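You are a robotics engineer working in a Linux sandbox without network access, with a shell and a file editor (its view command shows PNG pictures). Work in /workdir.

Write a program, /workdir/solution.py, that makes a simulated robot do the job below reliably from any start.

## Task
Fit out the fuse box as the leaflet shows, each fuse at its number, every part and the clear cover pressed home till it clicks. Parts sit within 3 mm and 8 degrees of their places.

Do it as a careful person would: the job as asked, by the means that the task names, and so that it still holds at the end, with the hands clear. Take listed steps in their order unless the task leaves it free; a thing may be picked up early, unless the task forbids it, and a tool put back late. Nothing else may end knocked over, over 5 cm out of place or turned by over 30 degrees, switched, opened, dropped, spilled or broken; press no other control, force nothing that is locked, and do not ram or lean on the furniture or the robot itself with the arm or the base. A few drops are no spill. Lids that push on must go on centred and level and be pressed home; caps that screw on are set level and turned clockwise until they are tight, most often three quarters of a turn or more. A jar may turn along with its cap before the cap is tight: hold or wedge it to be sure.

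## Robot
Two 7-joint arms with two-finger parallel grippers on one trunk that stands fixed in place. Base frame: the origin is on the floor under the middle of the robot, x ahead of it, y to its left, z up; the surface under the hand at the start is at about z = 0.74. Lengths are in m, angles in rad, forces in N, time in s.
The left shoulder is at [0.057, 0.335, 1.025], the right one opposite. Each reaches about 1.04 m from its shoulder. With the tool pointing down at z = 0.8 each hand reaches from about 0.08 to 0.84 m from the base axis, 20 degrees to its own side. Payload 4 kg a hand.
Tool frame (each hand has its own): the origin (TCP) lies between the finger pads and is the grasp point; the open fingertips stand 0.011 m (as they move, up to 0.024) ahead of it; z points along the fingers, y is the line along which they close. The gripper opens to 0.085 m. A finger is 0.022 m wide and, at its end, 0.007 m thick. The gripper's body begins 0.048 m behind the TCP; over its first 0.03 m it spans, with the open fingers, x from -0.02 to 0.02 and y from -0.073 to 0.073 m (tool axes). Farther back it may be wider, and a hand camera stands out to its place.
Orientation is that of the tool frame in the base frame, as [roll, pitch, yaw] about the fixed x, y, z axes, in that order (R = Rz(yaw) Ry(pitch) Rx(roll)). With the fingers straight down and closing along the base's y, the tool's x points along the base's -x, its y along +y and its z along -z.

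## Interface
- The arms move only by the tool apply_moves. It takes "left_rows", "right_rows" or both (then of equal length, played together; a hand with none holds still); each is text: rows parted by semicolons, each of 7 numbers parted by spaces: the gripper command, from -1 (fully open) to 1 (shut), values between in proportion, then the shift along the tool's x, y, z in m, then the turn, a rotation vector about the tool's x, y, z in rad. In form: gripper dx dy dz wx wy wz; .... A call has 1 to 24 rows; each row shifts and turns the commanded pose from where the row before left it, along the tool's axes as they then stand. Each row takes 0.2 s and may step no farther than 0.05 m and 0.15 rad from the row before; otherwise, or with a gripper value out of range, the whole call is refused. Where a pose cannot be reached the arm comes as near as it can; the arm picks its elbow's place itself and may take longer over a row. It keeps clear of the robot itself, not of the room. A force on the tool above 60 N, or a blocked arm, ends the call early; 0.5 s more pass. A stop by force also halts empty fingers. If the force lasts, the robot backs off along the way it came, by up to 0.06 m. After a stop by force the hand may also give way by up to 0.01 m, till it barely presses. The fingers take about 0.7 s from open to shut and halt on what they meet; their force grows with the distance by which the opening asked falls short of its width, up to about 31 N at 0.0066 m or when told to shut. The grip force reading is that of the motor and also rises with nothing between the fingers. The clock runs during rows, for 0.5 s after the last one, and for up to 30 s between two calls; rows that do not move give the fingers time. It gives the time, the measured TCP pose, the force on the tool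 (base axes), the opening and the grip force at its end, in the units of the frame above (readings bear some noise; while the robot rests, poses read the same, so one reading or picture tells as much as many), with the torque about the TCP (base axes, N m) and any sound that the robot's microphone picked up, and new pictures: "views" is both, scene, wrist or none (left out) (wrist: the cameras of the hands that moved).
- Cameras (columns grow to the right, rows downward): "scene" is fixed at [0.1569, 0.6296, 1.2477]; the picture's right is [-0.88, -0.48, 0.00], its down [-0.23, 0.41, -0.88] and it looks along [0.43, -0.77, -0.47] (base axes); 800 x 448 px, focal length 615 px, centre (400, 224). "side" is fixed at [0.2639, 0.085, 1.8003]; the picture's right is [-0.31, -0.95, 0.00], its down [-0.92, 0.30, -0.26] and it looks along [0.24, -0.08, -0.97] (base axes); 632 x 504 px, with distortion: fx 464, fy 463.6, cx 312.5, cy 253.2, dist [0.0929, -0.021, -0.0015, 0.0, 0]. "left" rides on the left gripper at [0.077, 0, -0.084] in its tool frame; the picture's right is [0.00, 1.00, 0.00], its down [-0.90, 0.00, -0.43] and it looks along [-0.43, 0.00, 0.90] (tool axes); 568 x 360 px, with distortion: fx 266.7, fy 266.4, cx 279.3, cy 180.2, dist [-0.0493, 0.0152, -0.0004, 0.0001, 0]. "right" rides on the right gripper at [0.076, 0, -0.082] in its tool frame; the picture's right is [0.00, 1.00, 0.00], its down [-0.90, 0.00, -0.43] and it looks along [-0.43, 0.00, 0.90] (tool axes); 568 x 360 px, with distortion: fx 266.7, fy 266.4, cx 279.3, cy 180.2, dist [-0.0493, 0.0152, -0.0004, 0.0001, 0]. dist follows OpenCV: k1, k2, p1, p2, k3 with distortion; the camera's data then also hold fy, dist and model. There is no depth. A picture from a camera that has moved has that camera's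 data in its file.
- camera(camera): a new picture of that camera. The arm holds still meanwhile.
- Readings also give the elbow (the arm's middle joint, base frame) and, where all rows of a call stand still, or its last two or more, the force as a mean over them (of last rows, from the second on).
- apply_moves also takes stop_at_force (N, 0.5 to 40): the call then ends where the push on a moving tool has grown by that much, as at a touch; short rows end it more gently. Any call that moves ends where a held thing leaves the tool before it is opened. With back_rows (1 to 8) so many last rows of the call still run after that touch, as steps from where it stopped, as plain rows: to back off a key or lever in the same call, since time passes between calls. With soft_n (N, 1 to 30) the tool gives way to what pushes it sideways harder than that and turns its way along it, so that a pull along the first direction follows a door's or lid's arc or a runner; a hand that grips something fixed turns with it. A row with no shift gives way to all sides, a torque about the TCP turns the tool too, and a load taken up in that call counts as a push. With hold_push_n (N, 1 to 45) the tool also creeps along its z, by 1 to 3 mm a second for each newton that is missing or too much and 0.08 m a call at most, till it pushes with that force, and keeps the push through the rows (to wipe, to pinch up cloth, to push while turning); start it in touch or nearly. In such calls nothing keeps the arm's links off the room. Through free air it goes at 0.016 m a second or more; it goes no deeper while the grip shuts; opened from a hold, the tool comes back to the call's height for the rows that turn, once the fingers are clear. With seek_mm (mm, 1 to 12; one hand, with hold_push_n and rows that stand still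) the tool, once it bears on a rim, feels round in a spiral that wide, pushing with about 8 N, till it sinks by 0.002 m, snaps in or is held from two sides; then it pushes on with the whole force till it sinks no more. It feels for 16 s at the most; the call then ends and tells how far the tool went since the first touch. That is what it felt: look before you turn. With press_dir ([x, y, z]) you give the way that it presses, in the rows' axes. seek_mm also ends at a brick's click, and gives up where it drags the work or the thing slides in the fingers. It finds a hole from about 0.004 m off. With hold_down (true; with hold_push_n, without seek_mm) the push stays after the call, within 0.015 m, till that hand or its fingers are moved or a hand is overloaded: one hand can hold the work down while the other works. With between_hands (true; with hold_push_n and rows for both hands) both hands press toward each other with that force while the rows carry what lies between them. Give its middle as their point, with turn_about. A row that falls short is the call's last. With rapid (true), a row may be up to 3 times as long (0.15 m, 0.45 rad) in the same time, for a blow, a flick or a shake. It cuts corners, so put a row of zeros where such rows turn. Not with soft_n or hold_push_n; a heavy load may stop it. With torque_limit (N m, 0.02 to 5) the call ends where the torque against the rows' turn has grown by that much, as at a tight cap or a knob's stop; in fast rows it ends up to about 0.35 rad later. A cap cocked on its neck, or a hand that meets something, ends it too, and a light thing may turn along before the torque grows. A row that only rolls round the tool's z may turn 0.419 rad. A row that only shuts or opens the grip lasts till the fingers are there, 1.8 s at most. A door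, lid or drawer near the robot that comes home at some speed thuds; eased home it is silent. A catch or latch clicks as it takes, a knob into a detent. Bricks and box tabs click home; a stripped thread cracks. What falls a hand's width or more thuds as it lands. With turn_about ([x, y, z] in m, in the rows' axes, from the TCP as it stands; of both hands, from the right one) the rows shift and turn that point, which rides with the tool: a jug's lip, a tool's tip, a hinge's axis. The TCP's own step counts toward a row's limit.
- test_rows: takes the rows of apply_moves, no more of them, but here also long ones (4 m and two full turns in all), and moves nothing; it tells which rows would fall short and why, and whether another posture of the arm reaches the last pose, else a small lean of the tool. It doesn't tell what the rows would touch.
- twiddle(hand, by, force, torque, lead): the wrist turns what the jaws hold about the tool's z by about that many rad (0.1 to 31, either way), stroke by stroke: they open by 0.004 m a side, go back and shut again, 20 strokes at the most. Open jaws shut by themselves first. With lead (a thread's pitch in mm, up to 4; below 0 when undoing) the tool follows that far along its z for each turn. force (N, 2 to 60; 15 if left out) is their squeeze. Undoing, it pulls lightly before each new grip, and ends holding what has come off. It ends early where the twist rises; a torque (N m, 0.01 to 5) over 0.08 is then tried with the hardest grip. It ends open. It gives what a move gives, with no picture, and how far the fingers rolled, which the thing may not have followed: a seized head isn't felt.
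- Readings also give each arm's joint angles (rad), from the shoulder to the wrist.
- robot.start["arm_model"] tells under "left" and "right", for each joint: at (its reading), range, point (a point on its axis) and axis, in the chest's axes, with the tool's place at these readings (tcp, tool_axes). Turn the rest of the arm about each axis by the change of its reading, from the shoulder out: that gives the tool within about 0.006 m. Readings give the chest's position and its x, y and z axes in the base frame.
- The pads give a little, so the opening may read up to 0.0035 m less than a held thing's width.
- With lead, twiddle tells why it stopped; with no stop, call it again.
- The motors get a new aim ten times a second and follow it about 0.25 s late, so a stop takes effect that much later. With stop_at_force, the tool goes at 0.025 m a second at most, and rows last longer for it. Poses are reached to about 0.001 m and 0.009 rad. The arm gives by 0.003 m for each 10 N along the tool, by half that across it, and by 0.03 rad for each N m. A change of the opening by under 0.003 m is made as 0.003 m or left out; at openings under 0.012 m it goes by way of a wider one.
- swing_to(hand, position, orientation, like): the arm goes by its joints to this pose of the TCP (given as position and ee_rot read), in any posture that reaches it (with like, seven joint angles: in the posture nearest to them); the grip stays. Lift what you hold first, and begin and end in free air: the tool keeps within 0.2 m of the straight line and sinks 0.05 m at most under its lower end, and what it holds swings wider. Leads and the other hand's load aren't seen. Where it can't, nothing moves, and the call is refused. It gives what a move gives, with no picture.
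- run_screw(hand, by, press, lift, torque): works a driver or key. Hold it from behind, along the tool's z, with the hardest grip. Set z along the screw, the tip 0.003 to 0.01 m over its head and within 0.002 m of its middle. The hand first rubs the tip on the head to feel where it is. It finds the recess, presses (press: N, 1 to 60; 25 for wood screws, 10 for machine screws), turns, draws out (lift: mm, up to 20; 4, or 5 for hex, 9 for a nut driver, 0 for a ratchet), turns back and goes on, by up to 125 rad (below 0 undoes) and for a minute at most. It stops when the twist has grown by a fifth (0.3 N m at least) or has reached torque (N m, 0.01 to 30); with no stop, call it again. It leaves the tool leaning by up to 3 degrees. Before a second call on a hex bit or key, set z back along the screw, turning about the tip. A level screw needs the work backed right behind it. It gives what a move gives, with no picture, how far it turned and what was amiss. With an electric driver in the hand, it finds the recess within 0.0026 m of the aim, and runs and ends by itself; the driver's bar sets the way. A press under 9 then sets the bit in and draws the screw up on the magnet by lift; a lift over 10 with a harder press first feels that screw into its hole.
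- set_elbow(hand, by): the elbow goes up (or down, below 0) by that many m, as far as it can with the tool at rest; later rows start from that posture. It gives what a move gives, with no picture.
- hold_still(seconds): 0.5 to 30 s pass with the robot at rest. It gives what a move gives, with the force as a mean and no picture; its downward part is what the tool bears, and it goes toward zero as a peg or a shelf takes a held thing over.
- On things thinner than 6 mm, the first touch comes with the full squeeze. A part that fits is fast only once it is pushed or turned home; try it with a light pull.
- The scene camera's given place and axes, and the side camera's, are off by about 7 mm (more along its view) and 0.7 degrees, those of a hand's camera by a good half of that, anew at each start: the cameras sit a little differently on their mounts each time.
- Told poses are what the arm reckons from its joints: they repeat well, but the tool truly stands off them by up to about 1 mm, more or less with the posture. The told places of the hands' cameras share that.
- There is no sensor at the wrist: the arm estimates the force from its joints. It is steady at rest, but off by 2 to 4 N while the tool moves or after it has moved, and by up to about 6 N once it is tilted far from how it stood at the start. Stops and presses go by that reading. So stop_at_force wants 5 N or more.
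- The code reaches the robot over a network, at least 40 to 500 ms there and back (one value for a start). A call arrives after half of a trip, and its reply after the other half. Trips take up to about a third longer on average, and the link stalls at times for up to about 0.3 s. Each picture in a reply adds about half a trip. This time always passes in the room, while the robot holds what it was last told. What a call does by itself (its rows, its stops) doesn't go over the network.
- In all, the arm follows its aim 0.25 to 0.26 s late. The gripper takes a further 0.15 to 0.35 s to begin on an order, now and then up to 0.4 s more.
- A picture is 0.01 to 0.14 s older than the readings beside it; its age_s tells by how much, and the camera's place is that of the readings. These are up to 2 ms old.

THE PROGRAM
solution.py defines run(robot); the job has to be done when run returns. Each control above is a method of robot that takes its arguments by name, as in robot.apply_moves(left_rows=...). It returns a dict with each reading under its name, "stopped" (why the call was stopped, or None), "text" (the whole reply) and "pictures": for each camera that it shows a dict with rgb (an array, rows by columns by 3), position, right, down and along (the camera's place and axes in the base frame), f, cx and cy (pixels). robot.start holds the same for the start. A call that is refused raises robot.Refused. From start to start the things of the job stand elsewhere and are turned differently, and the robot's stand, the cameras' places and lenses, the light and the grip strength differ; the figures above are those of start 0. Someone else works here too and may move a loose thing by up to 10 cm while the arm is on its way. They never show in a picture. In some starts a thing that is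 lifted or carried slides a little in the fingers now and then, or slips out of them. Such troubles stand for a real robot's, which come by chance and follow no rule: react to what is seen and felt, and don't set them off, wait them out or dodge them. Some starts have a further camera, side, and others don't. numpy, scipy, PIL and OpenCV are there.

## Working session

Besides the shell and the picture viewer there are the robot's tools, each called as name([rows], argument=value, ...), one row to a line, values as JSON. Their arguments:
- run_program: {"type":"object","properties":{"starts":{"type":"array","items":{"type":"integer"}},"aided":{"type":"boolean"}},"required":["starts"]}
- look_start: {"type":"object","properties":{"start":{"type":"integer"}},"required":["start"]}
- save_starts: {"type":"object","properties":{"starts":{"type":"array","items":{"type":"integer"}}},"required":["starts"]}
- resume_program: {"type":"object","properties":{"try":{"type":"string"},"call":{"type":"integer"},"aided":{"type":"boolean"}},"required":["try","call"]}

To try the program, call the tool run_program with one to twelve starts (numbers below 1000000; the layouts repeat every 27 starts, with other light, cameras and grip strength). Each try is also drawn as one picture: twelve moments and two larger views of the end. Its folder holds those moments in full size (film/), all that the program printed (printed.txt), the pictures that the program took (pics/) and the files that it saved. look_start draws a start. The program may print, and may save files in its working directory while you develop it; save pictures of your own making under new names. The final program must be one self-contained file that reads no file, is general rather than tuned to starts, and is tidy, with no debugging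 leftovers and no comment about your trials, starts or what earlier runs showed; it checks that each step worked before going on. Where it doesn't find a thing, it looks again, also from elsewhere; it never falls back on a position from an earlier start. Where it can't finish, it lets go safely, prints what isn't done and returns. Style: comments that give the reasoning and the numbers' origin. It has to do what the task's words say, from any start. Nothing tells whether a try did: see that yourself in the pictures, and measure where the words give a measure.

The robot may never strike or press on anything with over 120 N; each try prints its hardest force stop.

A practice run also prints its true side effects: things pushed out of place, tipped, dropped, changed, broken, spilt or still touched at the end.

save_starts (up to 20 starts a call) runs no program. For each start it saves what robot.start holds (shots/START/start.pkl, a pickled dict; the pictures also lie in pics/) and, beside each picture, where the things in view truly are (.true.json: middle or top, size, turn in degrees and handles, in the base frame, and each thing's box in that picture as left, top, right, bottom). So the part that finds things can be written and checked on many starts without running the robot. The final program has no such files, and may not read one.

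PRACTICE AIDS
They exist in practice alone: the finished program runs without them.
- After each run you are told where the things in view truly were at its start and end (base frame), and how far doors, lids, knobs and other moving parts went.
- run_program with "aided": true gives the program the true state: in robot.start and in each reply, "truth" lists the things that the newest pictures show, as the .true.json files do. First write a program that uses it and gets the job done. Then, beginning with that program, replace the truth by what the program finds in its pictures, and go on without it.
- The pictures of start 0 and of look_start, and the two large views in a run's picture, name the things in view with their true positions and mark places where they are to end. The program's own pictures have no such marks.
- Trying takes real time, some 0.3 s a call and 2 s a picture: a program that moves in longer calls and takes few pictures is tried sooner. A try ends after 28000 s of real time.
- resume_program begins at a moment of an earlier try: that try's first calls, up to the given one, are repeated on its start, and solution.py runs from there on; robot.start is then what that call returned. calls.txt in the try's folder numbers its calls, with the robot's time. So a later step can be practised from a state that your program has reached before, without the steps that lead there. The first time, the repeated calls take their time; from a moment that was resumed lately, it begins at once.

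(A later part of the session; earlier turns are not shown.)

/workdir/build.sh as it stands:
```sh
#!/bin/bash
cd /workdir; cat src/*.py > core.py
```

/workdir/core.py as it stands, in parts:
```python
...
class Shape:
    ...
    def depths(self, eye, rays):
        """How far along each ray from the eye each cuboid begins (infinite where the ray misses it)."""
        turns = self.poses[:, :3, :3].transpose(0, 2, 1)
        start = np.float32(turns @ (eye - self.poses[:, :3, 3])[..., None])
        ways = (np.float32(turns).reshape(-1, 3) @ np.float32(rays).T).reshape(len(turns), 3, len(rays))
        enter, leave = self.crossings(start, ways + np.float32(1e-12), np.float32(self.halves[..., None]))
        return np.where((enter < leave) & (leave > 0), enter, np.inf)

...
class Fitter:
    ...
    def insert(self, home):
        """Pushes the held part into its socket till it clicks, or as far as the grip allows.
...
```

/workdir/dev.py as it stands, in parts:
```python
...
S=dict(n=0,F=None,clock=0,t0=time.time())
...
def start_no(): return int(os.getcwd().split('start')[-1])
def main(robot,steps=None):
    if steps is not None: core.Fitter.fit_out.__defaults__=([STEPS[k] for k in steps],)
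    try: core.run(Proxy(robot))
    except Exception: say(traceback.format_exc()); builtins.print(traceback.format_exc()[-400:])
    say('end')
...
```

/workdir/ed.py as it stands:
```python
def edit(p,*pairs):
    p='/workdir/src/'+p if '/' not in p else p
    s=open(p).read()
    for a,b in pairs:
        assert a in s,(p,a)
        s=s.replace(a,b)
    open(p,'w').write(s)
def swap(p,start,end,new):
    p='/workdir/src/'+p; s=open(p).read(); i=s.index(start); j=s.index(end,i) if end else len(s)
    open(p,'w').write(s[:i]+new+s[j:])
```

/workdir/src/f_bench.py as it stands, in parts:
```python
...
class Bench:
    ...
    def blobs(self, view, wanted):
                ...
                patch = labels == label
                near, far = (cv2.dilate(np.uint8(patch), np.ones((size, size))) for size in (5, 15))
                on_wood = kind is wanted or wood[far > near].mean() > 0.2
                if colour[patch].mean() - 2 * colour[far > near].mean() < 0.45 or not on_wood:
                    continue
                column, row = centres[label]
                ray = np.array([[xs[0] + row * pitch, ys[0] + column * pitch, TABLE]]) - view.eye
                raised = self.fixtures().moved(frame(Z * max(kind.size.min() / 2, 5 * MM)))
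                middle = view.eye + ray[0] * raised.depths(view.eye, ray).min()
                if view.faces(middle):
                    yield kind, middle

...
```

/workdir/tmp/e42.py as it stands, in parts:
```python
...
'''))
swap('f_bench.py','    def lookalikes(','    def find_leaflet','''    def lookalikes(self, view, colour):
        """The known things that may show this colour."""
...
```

```bash
cd /workdir && sed -n 200,460p src/h_work.py; cat dev.py
```

```text
        squaring = np.cross(level[:3, axis] * np.sign(level[1, axis]), Y)
        # The squeeze turns the part square to the pads, or some of the way: the opening tells how far.
        for share in (1, 0.75, 0.5, 0.25, 0):
            turn = frame(pose[:3, 3], squaring * share) @ frame(-pose[:3, 3])
            spans = place(turn @ level, kind.shape.corners())[:, 1]
            if -3.5 * MM < hand.opening - np.ptp(spans) < 2 * MM:
                break
        else:
            hand.move(opening=max(np.ptp(spans), hand.opening) + SIDE_ROOM)
            raise Setback("the fingers did not close on it as planned")
        hand.kind, hand.held = kind, shifted(turn @ pose, -Y * (spans.min() + spans.max()) / 2)
        hand.taken_at = hand.pose
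        hand.draw_up(0.045)
        self.bench.loose.remove(part)

    def fetch(self, part):
        """Takes the part wherever it lies and lays it ready for the right hand."""
        obstacles, plans = self.bench.clutter(part) + self.bench.furniture(), []
        for hand in self.hands_for(part.middle):
            grips = fetching_grips(part, hand, obstacles, self.failed)
            plans += [(grips[0][0] + 1.5 * len(plans), hand, grips)] if grips else []
        for _, hand, grips in sorted(plans, key=lambda plan: plan[0]):
            tool = self.approach(hand, part, [grip[1:] for grip in grips])
            if tool is not None:
                break
        else:
            part.doubt()
            raise Setback("no hand can get at it")
        self.failed.append(tool)
        over = shifted(tool, Z * 2 * MM)
        hand.move(over @ frame(-Z * min(0.025, part.kind.radius)))
        # Open fingers that straddle a rack meet nothing, and must not sink so far that they shut on it.
        lower, fixtures = frame(np.outer(np.arange(1, 6), -Z * MM)) @ tool, self.bench.fixtures()
        stopped = finger_shape(hand.opening).grown((-2 * MM, -2 * MM, 0)).gaps(lower, fixtures) < 0
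        clear = finger_shape(hand.opening, 0).gaps(lower, self.bench.furniture()) > MM
        if not hand.touch_down(tool, over, farther=np.cumprod(stopped | clear).sum() * MM):
            raise Setback("the fingers met something on the way down")
        self.take(hand, part)
        self.failed.pop()
        self.lay_down(hand)

    def stages(self, kind):
        """(cost, pose) of the free places before the box where the right hand could pick up such a part."""
        hand = self.right
        x, y, heading = grid(np.arange(-0.21, -0.1, 0.02), np.arange(-0.24, 0.22, 0.03), (0, -20, 20)).T
        height = (kind.height if kind is COVER else kind.thickness) / 2
        axes = self.bench.box @ frame(np.c_[x, y, np.full(len(x), height - BOX_HEIGHT)], np.outer(heading * DEG, Z))
        poses = axes @ ready_pose(kind, (0, 0, 0), np.eye(4))
        tools = poses @ seating_grip(kind)
        things = self.bench.clutter() + self.bench.furniture()
        shape = finger_shape(kind.width + 2 * SIDE_ROOM, kind.width) + HAND_BODY
        room = np.minimum(shape.gaps(tools, things, 0.02), kind.shape.gaps(poses, things, 0.045) - 0.025)
        costs = (np.hypot(axes[:, 0, 3] - 0.42, axes[:, 1, 3] - 0.05) * 8 + np.abs(heading) / 40 + (0.02 - room) * 100
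                 + RANDOM.uniform(0, 0.3, len(x)))
        return [(costs[k], axes[k]) for k in costs.argsort() if room[k] > 3 * MM and hand.in_reach(tools[k], 0.04)]

    def lay_down(self, hand):
        """Lays the held part on a free place, and looks how it came to lie."""
        kind, shape, options = hand.kind, hand.shape(), []
        for (cost, stage), (effort, lean), turn in itertools.product(self.stages(kind)[:8], laying_leans(kind, hand.held),
                                                                     (0, -90, 90, 180)):
            tool = pointing_down((0, 0, 0), 0, lean)
            pose = tool @ hand.held
            tool = stage @ frame(turn=Z * turn * DEG) @ inverse(frame(pose[:3, 3]) @ level_axes(pose)) @ tool
            bearing = finger_shape(hand.opening) + kind.shape.moved(hand.held)
            low = bearing.moved(tool).corners()[:, 2].min()
            if kind is FLASHER and cant(kind, pose) < 10 * DEG:
                low = min(finger_shape(hand.opening).moved(tool).corners()[:, 2].min(), stage[2, 3] - kind.width / 2)
            tool = shifted(tool, Z * (self.bench.table - low))
            options.append((cost + effort + 5 * (turn != 0), tool))
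        things = self.bench.clutter() + self.bench.furniture()
        tools = [tool for _, tool in sorted(options, key=lambda option: option[0])
                 if hand.in_reach(tool) and shape.gaps(tool, things)[0] > 8 * MM][:24] + [hand.taken_at]
        number = self.first_reached(hand, [(shifted(tool, Z * 0.03), tool) for tool in tools])
        if number is None:
            raise Setback("there is no place to put it down")
        hand.move(shifted(tools[number], Z * 6 * MM))
        hand.touch_down(tools[number])
        self.last_seen[kind] = (hand.pose @ hand.held)[:3, 3]
        hand.let_go(0.055)
        self.bench.notice([hand.look()])

    def pick(self, part):
        """Takes the part in the seating grip. Gives False, and leaves it, where it doesn't lie ready for that."""
        hand, kind = self.right, part.kind
        if not part.lies_free:
            return False
        axes = level_axes(part.pose)
        axes = axes @ HALF_TURN if kind is COVER and axes[1, 1] < 0 else axes
        tool, opening = ready_pose(kind, part.middle, axes) @ seating_grip(kind), kind.width + 2 * SIDE_ROOM
        things = self.bench.clutter(part) + self.bench.furniture()
        room = (finger_shape(opening, kind.width) + HAND_BODY).gaps([tool, tool @ BACK_OFF], things).min()
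        if axes[1, 1] < 0.6 or room < 2 * MM or not hand.in_reach(tool, 0.02):
            return False
        tool = self.approach(hand, part, [(tool, opening)])
        if tool is None:
            return False
        hand.move(shifted(tool, Z * 6 * MM))
        if kind is COVER:
            hand.move(tool)
        elif not hand.touch_down(tool):
            raise Setback("the fingers met something on the way down")
        self.take(hand, part)
        if kind is not COVER:       # the fingertips' corners and the part's side were both on the table
            corner = place(hand.taken_at, (-PAD_HALF_WIDTH, 0, tip_reach(kind.width)))
            pose = hand.taken_at @ hand.held
            hand.held = inverse(hand.taken_at) @ shifted(pose, Z * (corner[2] + kind.thickness / 2 - pose[2, 3]))
        return True

    # ------------------------------------------------------------ putting in

    def insert(self, home):
        """Pushes the held part into its socket till it clicks, or as far as the grip allows.
        Gives the tool's pose for the part at home."""
        hand, kind = self.right, self.right.kind
        travel = 22 * MM if kind is COVER else kind.pin_length
        # Of the two ways round, the one with the camera to the right and toward the robot comes first.
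        tools = sorted((pose @ inverse(hand.held) for pose in (home, home @ HALF_TURN)), key=lambda tool: tool[:2, 0].sum())
        shape = finger_shape(kind.width) + HAND_BODY.grown(4 * MM)
        tools = [tool for tool in tools if shape.gaps(tool, self.obstacles(hand))[0] > -3 * MM]
        # The part is turned upright before the box, where there is room.
        over, back = Z * (travel + 0.03), X * (self.bench.box[0, 3] - 0.11 - home[0, 3])
        number = self.first_reached(hand, [(shifted(tool, over + back), shifted(tool, over), tool) for tool in tools])
        if number is not None and kind in FUSES.values() and has_shifted(hand.look(), kind, hand.pose @ hand.held):
            raise Setback("it has shifted in the fingers")
        if number is None or self.first_reached(hand, [(shifted(tools[number], over), tools[number])]) is None:
            raise Setback("the arm cannot reach the socket")
        tool = tools[number]

        def wiggle(force, turn=0):
            middle = frame(home[:3, 3], Z * turn * DEG) @ shifted(hand.pose, -home[:3, 3])
            swing = np.minimum(2 * MM, kind.size / 6)      # a thin part would twist in the fingers
            hand.push(force, *[shifted(middle, swing * way) for way in compass(12)], middle)

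        def height():
            return hand.pose[2, 3] - tool[2, 3]

        # The sockets' funnels catch pins that come 1.3 mm off, so places that far round the middle are tried too.
        hand.clicked = False
        for number, aside in enumerate([0 * X, *1.5 * MM * compass(3, RANDOM.uniform(0, 2 * np.pi))]):
            aim = shifted(tool, aside - 0.5 * MM * X + Z * (travel + 3.5 * MM))
            hand.move(aim, step=0.01)
            hand.move(aim)      # a second, short move takes up what friction left of the first
            hand.push(7, steer=0)
            hand.push(kind.force)
            for turn in (0, 4, 4, -12, -4) if kind is FLASHER else (0,):      # its blades' direction is known least well
                if not hand.clicked:
                    wiggle(kind.force, turn)
            if not hand.clicked and height() < 0.75 * travel:
                wiggle(1.4 * kind.force)
            # Pins that stand beside the slot let the hand sink too, as the part keels over in the fingers.
            astray = np.linalg.norm((hand.pose - tool)[:2, 3]) > 3 * MM
            if hand.clicked or number > 0 and height() < DOWN and not astray:
                return tool
            hand.rise(travel + 0.01 - height())
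            if astray:
                break
        hand.move(shifted(tool, over), shifted(tool, over + back))
        raise Setback("it does not go in")

    def press(self, kind, home):
        """Presses on the part's top with the shut fingertips, harder if it hasn't clicked or isn't down.
        Gives how much higher than at home the top was felt."""
        hand = self.right
        tool = pointing_down(place(home, Z * kind.height / 2) + Z * tip_reach(0), turn_of(self.bench.box)[2] + np.pi / 2)
        hand.asked = 0
        for force in (16, 30, 30):
            hand.move(*sweep(hand.pose, shifted(tool, Z * 0.025)))
            hand.move(shifted(tool, Z * 6 * MM))
            hand.push(force)
            excess = hand.pose[2, 3] - tool[2, 3]
            hand.rise(0.045)
            if hand.clicked and excess < DOWN:
                break
        return excess

    def take_back(self, kind, tool, held):
        """Takes hold of the part again as it was held, and draws it out of its socket."""
        hand = self.right
        hand.asked = kind.width + 2 * 4 * MM
        hand.move(*sweep(hand.pose, shifted(tool, Z * 0.04)))
        hand.move(tool, step=4 * MM, stop_at_force=7)
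        hand.move(opening=0)
        if abs(hand.opening - kind.width) < 3 * MM:
            hand.kind, hand.held = kind, held
            hand.draw_up(0.05)
        else:
            hand.let_go(0.05)

    def seat(self, kind, home):
        """One attempt at getting a part of this kind home. Gives False where there is no such part."""
        for _ in range(4):
            part = self.locate(kind)
            if part is None:
                return False
            if self.pick(part):
                break
            self.fetch(part)
        else:
            raise Setback("it will not lie ready")
        tool, held = self.insert(home), self.right.held
        self.right.let_go(kind.height)
        excess = self.press(kind, home)
        if not self.right.clicked or excess > DOWN:
            if excess > -DOWN:      # else it has fallen over
                self.take_back(kind, shifted(tool, Z * excess), held)
            raise Setback("it did not click home", (kind, home[:3, 3]))
        self.bench.seat(kind, home)
        return True

    # ------------------------------------------------------------ the whole job

    def persist(self, name, step):
        """Tries a step again after each setback, with the hands emptied and clear of the work.
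        Gives whether it was done."""
        for _ in range(ATTEMPTS):
            try:
                for hand in self.hands:
                    if hand.pose[2, 3] < 0.83:
                        (hand.draw_up if hand.kind else hand.rise)(0.04)
                    if hand.kind:
                        self.lay_down(hand)
                return step()
            except Setback as setback:
                print(f"{name}: {setback}")
                if setback.lost:
                    self.last_seen.update([setback.lost])
        return False

    def fit_out(self, steps=STEPS):
        """Does the steps in order. Gives those that are not done."""
        undone = []
        for kind, socket, foot in steps:
            home = self.bench.box @ frame(np.array(socket) * MM + Z * (foot * MM + kind.height / 2))
            # The cover stays off while a fuse is missing under it.
            held_up = kind is COVER and any(step[0] in FUSES.values() for step in undone)
            if held_up or not self.persist(kind.name, functools.partial(self.seat, kind, home)):
                undone.append((kind, socket, foot))
        return undone


def run(robot):
    fitter = Fitter(robot)
    if fitter.persist("fuse box", fitter.find_box) and fitter.persist("survey", fitter.survey):
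        undone = fitter.fit_out()
        undone = fitter.fit_out(undone)     # a part that was hemmed in or hidden may lie free by now
        names = ", ".join(kind.name for kind, _, _ in undone)
        print(f"Not fitted: {names}." if undone else "All parts are fitted and have clicked home.")
    else:
        print("Nothing is fitted: the fuse box and its parts could not be made out.")
    fitter.persist("parking", fitter.park)
# development harness: logs every robot call to log.txt, pickles the views, keeps the tool's output short
import os
os.environ.setdefault('OMP_NUM_THREADS','1'); os.environ.setdefault('OPENBLAS_NUM_THREADS','1')
import sys,pickle,time,traceback,builtins,re
import core
from core import *
cv2.setNumThreads(1)
np.set_printoptions(suppress=True,precision=1,linewidth=200)
S=dict(n=0,F=None,clock=0,t0=time.time())
def log(*a):
    with open('log.txt','a') as f: builtins.print(*a,file=f)
def say(*a): log(f"## {S['n']} t={S['clock']:.0f} cpu={time.process_time():.0f} real={time.time()-S['t0']:.0f}",*a)
core.print=say
def where():
    return '/'.join(f.name for f in traceback.extract_stack() if f.filename.endswith('core.py') and f.name not in('run','fit_out','seat','move','order','view_from','view_of','<genexpr>','arrive','reach','look'))
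class Proxy:
    def __init__(s,r): s.r=r; s.start=r.start; s.Refused=r.Refused
    def __getattr__(s,name):
        def call(**k):
            S['n']+=1
            try: r=getattr(s.r,name)(**k)
            except s.r.Refused as e: log(S['n'],where(),name,'REFUSED',str(e)[:200]); raise
            F=S['F']
            if name=='test_rows':
                if 'every row' not in r['text']: log(S['n'],where(),'no:',r['text'][:110].replace('\n','|'))
                return r
            S['clock']=r.get('clock',S['clock'])
            if S['clock']>S.get('cap',2600): raise RuntimeError('time cap')
            hn=k.get('hand') or k.get('camera') or ('left' if 'left_rows' in k else 'right'); h=getattr(F,hn)
            if name=='camera':
                B=F.bench or Bench(np.eye(4),[])
                pickle.dump(dict(pic=r['pictures'][hn],p=h.pose[:3,3],R=h.pose[:3,:3],w=h.opening,hand=hn,mount=h.mount.copy(),box=F.bench and F.bench.box,bias=h.bias,held=h.held,kind=h.kind and KINDS.index(h.kind),where=where(),truth=r.get('truth'),
                    seated=[(KINDS.index(k),p) for k,p in B.seated],loose=[(KINDS.index(p.kind),p.pose) for p in B.loose],leaflet=(B.leaflet.poses,B.leaflet.halves)),open(f"v{S['n']:04d}.pkl",'wb'))
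                t=''
                if h.kind and r.get('truth'):
                    T=r['truth']; T=T['things'] if isinstance(T,dict) else T; P=h.pose@h.held; c=place(P,-Z*h.kind.pin_length/2)
                    q=min(T,key=lambda q:np.linalg.norm(q['centre']-c),default=None)
                    if q: t=f"truth-model {(q['centre']-c)*1e3} {q['name']} yaw {q.get('yaw')} tilt {q.get('tilt')} | model yaw {np.arctan2(P[1,0],P[0,0])/DEG:.0f} tilt {np.arccos(P[2,2].clip(-1,1))/DEG:.0f}"
                log(S['n'],where(),'look',t); return r
            opt={a:b for a,b in k.items() if a in('stop_at_force','hold_push_n')}
            heard=[l for l in r['text'].split('\n') if 'heard' in l]
            p=np.array(r[hn+'_position'])*1e3; extra=''
            if h.kind and ('insert' in where()):
                P=frame(p/1e3,Rotation.from_euler('xyz',r[hn+'_ee_rot']).as_rotvec())@h.held; extra=f"foot {place(inverse(F.bench.box)@P,-Z*h.kind.height/2)*1e3}"
            log(S['n'],f"{S['clock']:.0f}s",where(),hn[0],name if name!='apply_moves' else len(k[hn+'_rows'].split(';')),*opt.values(),p,f"w{r[hn+'_gripper_width']*1e3:.1f}",'F',np.array(r[hn+'_wrist_force']).round(),extra,*heard,(r['stopped'] or '')[8:90],
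                f"{np.array(r[hn+'_joint angles'])} el {r[hn+'_elbow'][2]:.2f}" if where().endswith(('follow','park','untwist')) else '')
            return r
        return call
_init=Fitter.__init__
def init(self,robot): _init(self,robot); S['F']=self
Fitter.__init__=init
RN={id(None):'free',id(FLAT):'flat',id(UPRIGHT):'up',id(HEAD_DOWN):'down',id(ON_EDGE):'edge'}
def desc(p): return f"{p.kind.name} {p.middle*1e3} {RN[id(p.rest)]} head {turn_of(level_axes(p.pose))[2]/DEG:.0f} cant {cant(p.kind,p.pose)/DEG:.0f} q {p.quality:.2f} cr {int(p.crowded)}"+(f" roll {np.arcsin(p.pose[2,0])/DEG:.0f}" if p.kind is FLASHER else '')
_notice=Bench.notice
def notice(self,views,*a,**k):
    old=list(self.loose); _notice(self,views,*a,**k)
    for p in old:
        if p not in self.loose: log('   gone',desc(p))
    for p in self.loose:
        if p not in old: log('   new',desc(p))
Bench.notice=notice
_track=Part.track
def track(self,view,bench):
    b=self.pose; r=_track(self,view,bench); log('   track',r,desc(self),'moved',(self.middle-b[:3,3])*1e3,f'{apart(b,self.pose)[1]/DEG:.1f}'); return r
Part.track=track
_settle=Bench.settle
def settle(self,part,views):
    r=_settle(self,part,views); log('   inspected',part.kind.name,'->',r and desc(r)); return r
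Bench.settle=settle
_fg=core.fetching_grips
def gdesc(part,T,o):
    l=inverse(level_pose(part))@T; a=np.abs(l[:3,1]).argmax()
    return f"axis {a} off {np.arccos(min(1,abs(l[a,1])))/DEG:.0f} lean {np.arccos(min(1,-T[2,2]))/DEG:.0f} tilt {np.arcsin(T[2,1])/DEG:.0f} open {o*1e3:.0f} tiplow {finger_shape(o).moved(T).corners()[:,2].min()*1e3:.1f} aside {place(inverse(T),part.middle)[0]*1e3:.0f}"
def fg(part,hand,*a):
    t=time.process_time(); G=_fg(part,hand,*a); S['G']=G; log('   grips',hand.name,len(G),G and f'{G[0][0]:.1f} '+gdesc(part,*G[0][1:]),f'{time.process_time()-t:.1f}s'); return G
core.fetching_grips=fg
_appr=Fitter.approach
def appr(self,hand,part,grips):
    T=_appr(self,hand,part,grips)
    if T is not None: log('   chosen',gdesc(part,T,hand.asked),'at',(T[:3,3]+hand.bias)*1e3)
    return T
Fitter.approach=appr
_fr=Fitter.first_reached
def fr(self,hand,options):
    r=_fr(self,hand,options)
    if r is not None and hand.kind and len(options[0])==3 and hand.kind in S.get('drop',[]):
        kind=hand.kind; S['drop'].remove(kind); rng=S.setdefault('rng',np.random.default_rng(start_no()))
        a,b=options[r][:2]; foot=lambda T:place(inverse(self.bench.box)@T@hand.held,-Z*kind.height/2)
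        u=rng.uniform(); goal=shifted(b,X*rng.uniform(-.03-foot(b)[0],0)*(u<.75))
        hand.move(goal); 
        if u>.9: hand.move(shifted(goal,-Z*.022))
        say('DROP',kind.name,foot(hand.pose)*1e3); at=hand.pose[:3,3]; hand.let_go(.05)
        if kind in S.get('views',[]):
            T=hand.robot.camera(camera='right')['truth']; T=T['things'] if isinstance(T,dict) else T
            T=[t for t in T if t['name'].endswith(kind.name)]
            c=min((np.array(t['centre']) for t in T),key=lambda c:np.linalg.norm(c-at),default=at)
            for yaw,lean in((-180,-25),(-270,10),(-90,-55),(0,10),(-180,10)): self.view_of(hand,c,.18,yaw,lean)
        raise Setback('dropped on purpose',(kind,at))
    return r
Fitter.first_reached=fr
_seat=Bench.seat
def seat(self,kind,pose): _seat(self,kind,pose); say(kind.name,'is home')
Bench.seat=seat
def fetch_only(self,steps=None):
    if steps is not None: return []
    B=self.bench; odd=[p for p in B.loose if not p.lies_free and p.quality>.65 and p.middle[0]>.45 and p.kind is not COVER]; missing=[]
    for p in odd:
        kind=p.kind; at=p.middle.copy()
        def step():
            self.last_seen[kind]=at
            cands=[q for q in B.loose if q.kind is kind and np.linalg.norm(q.middle-at)<.09]
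            if not cands: B.notice(self.survey_view(at[:2]),wanted=kind); cands=[q for q in B.loose if q.kind is kind and np.linalg.norm(q.middle-at)<.09]
            if not cands: return False
            q=min(cands,key=lambda q:np.linalg.norm(q.middle-at))
            if q.needs_a_look:
                self.inspect(q); cands=[r for r in B.loose if r.kind is kind and r.inspected and np.linalg.norm(r.middle-q.middle)<.03]
                if not cands: return False
                q=cands[0]
            d=desc(q); self.fetch(q); say('fetched',d); return True
        if not self.persist(kind.name,step): say('MISSING',kind.name)
    return []
def start_no(): return int(os.getcwd().split('start')[-1])
def main(robot,steps=None):
    if steps is not None: core.Fitter.fit_out.__defaults__=([STEPS[k] for k in steps],)
    try: core.run(Proxy(robot))
    except Exception: say(traceback.format_exc()); builtins.print(traceback.format_exc()[-400:])
    say('end')
def resumed(robot,run,n):
    """A Fitter in the state that the try had at its picture n."""
    import glob
    F=Fitter(Proxy(robot)); S['n']=n
    fs=[f for f in sorted(glob.glob(f'/workdir/runs/{run}/v*.pkl')) if int(f[-8:-4])<=n]
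    for h in F.hands:
        for f in fs[::-1]:
            d=pickle.load(open(f,'rb'))
            if d['hand']==h.name: h.mount=d['mount'].copy(); h.bias=d['bias']; h.read(h.reply); h.asked=h.opening; break
    d=pickle.load(open(fs[-1],'rb')); B=F.bench=Bench(d['box'],[k for k,_,_ in STEPS]); B.seated=[(KINDS[k],p) for k,p in d['seated']]; B.leaflet=Shape(*d['leaflet'])
    for k,_ in B.seated: B.unseated.remove(k)
    for k,pose in d['loose']:
        p=Part.__new__(Part); p.kind=KINDS[k]; p.pose=pose; p.inspected=False; p.views=[]; p.quality=.8; p.area=1e-4; p.score=1e-4
        p.rest=UPRIGHT if abs(pose[2,2])>.9 else FLAT if abs(pose[2,1])>.9 or p.kind is FLASHER else None
        p.crowded=p.kind.shape.gaps(p.pose,(RACKS+HARDWARE).moved(B.box))[0]<3*MM; B.loose.append(p)
    if d['kind'] is not None:
        h=getattr(F,d['hand']); h.kind=KINDS[d['kind']]; h.held=d['held']; h.asked=0
    return F
```

```bash
cd /workdir && nproc && free -g | head -2 && df -h /workdir | tail -1 && cat > tmp/e43.py <<'EOF'
import sys; sys.path.insert(0,'/workdir')
from ed import *
edit('f_bench.py',("middle = view.eye + ray[0] * raised.depths(view.eye, ray).min()","middle = view.eye + ray[0] * raised.depths(view.eye, ray).min(initial=1)"))
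EOF
python tmp/e43.py && ./build.sh && cat > solution.py <<'EOF'
import sys; sys.path.insert(0,'/workdir')
import dev, numpy as np
def run(robot):
    n=dev.start_no(); rng=np.random.default_rng(n)
    kinds=[k for k,_,_ in dev.STEPS]
    dev.S['drop']=[dev.BLACK_RELAY]+[kinds[i] for i in rng.choice([1,2,4,5,6,15],2,replace=False)]+[kinds[i] for i in rng.choice(range(7,15),3,replace=False)]
    dev.S['views']=[dev.BLACK_RELAY]; dev.S['cap']=3000
    dev.main(robot)
EOF
python -c "import dev; print('ok')"; cat sm.py
```

```text
2
               total        used        free      shared  buff/cache   available
Mem:               3           0           3           0           0           3
/dev/vda        252G  7.0G   75G   9% /
ok
import sys,glob,re,itertools
for d in sorted(glob.glob(f'/workdir/runs/{sys.argv[1]}*'),key=lambda d:int(d.split('start')[-1])):
    try: L=[l.rstrip() for l in open(d+'/log.txt') if l.startswith('##')]
    except FileNotFoundError: continue
    out=[]; ok=0
    for l in L:
        m=re.match(r'## (\d+) t=(\d+) cpu=(\d+) real=(\d+) (.*)',l); n,t,c,r,msg=m.groups()
        if msg=='end': out.append((f'ok={ok} t={t} cpu={c} real={r}',n)); continue
        if 'is home' in msg or msg.startswith('fetched'): ok+=1; continue
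        for a,b in {'it does not lie as was thought':'LIE','the fingers did not close on it as planned':'CLOSE','it slipped out of the fingers':'SLIP','it does not go in':'NOTIN','no hand can get at it':'NOHAND',' A fuse':'','All parts are fitted and have clicked home.':'ALL','the fingers met something on the way down':'MET',' arm stopped: stopped in':''}.items(): msg=msg.replace(a,b)
        out.append((msg[:90],n))
    s=int(d.split('start')[-1])
    print(f'{s}(L{s%27})','|',' | '.join(f"{k}@{g[0][1]}"+(f"x{len(g)}" if len(g)>1 else '') for k,g in ((k,list(g)) for k,g in itertools.groupby(out,key=lambda e:e[0]))))
```

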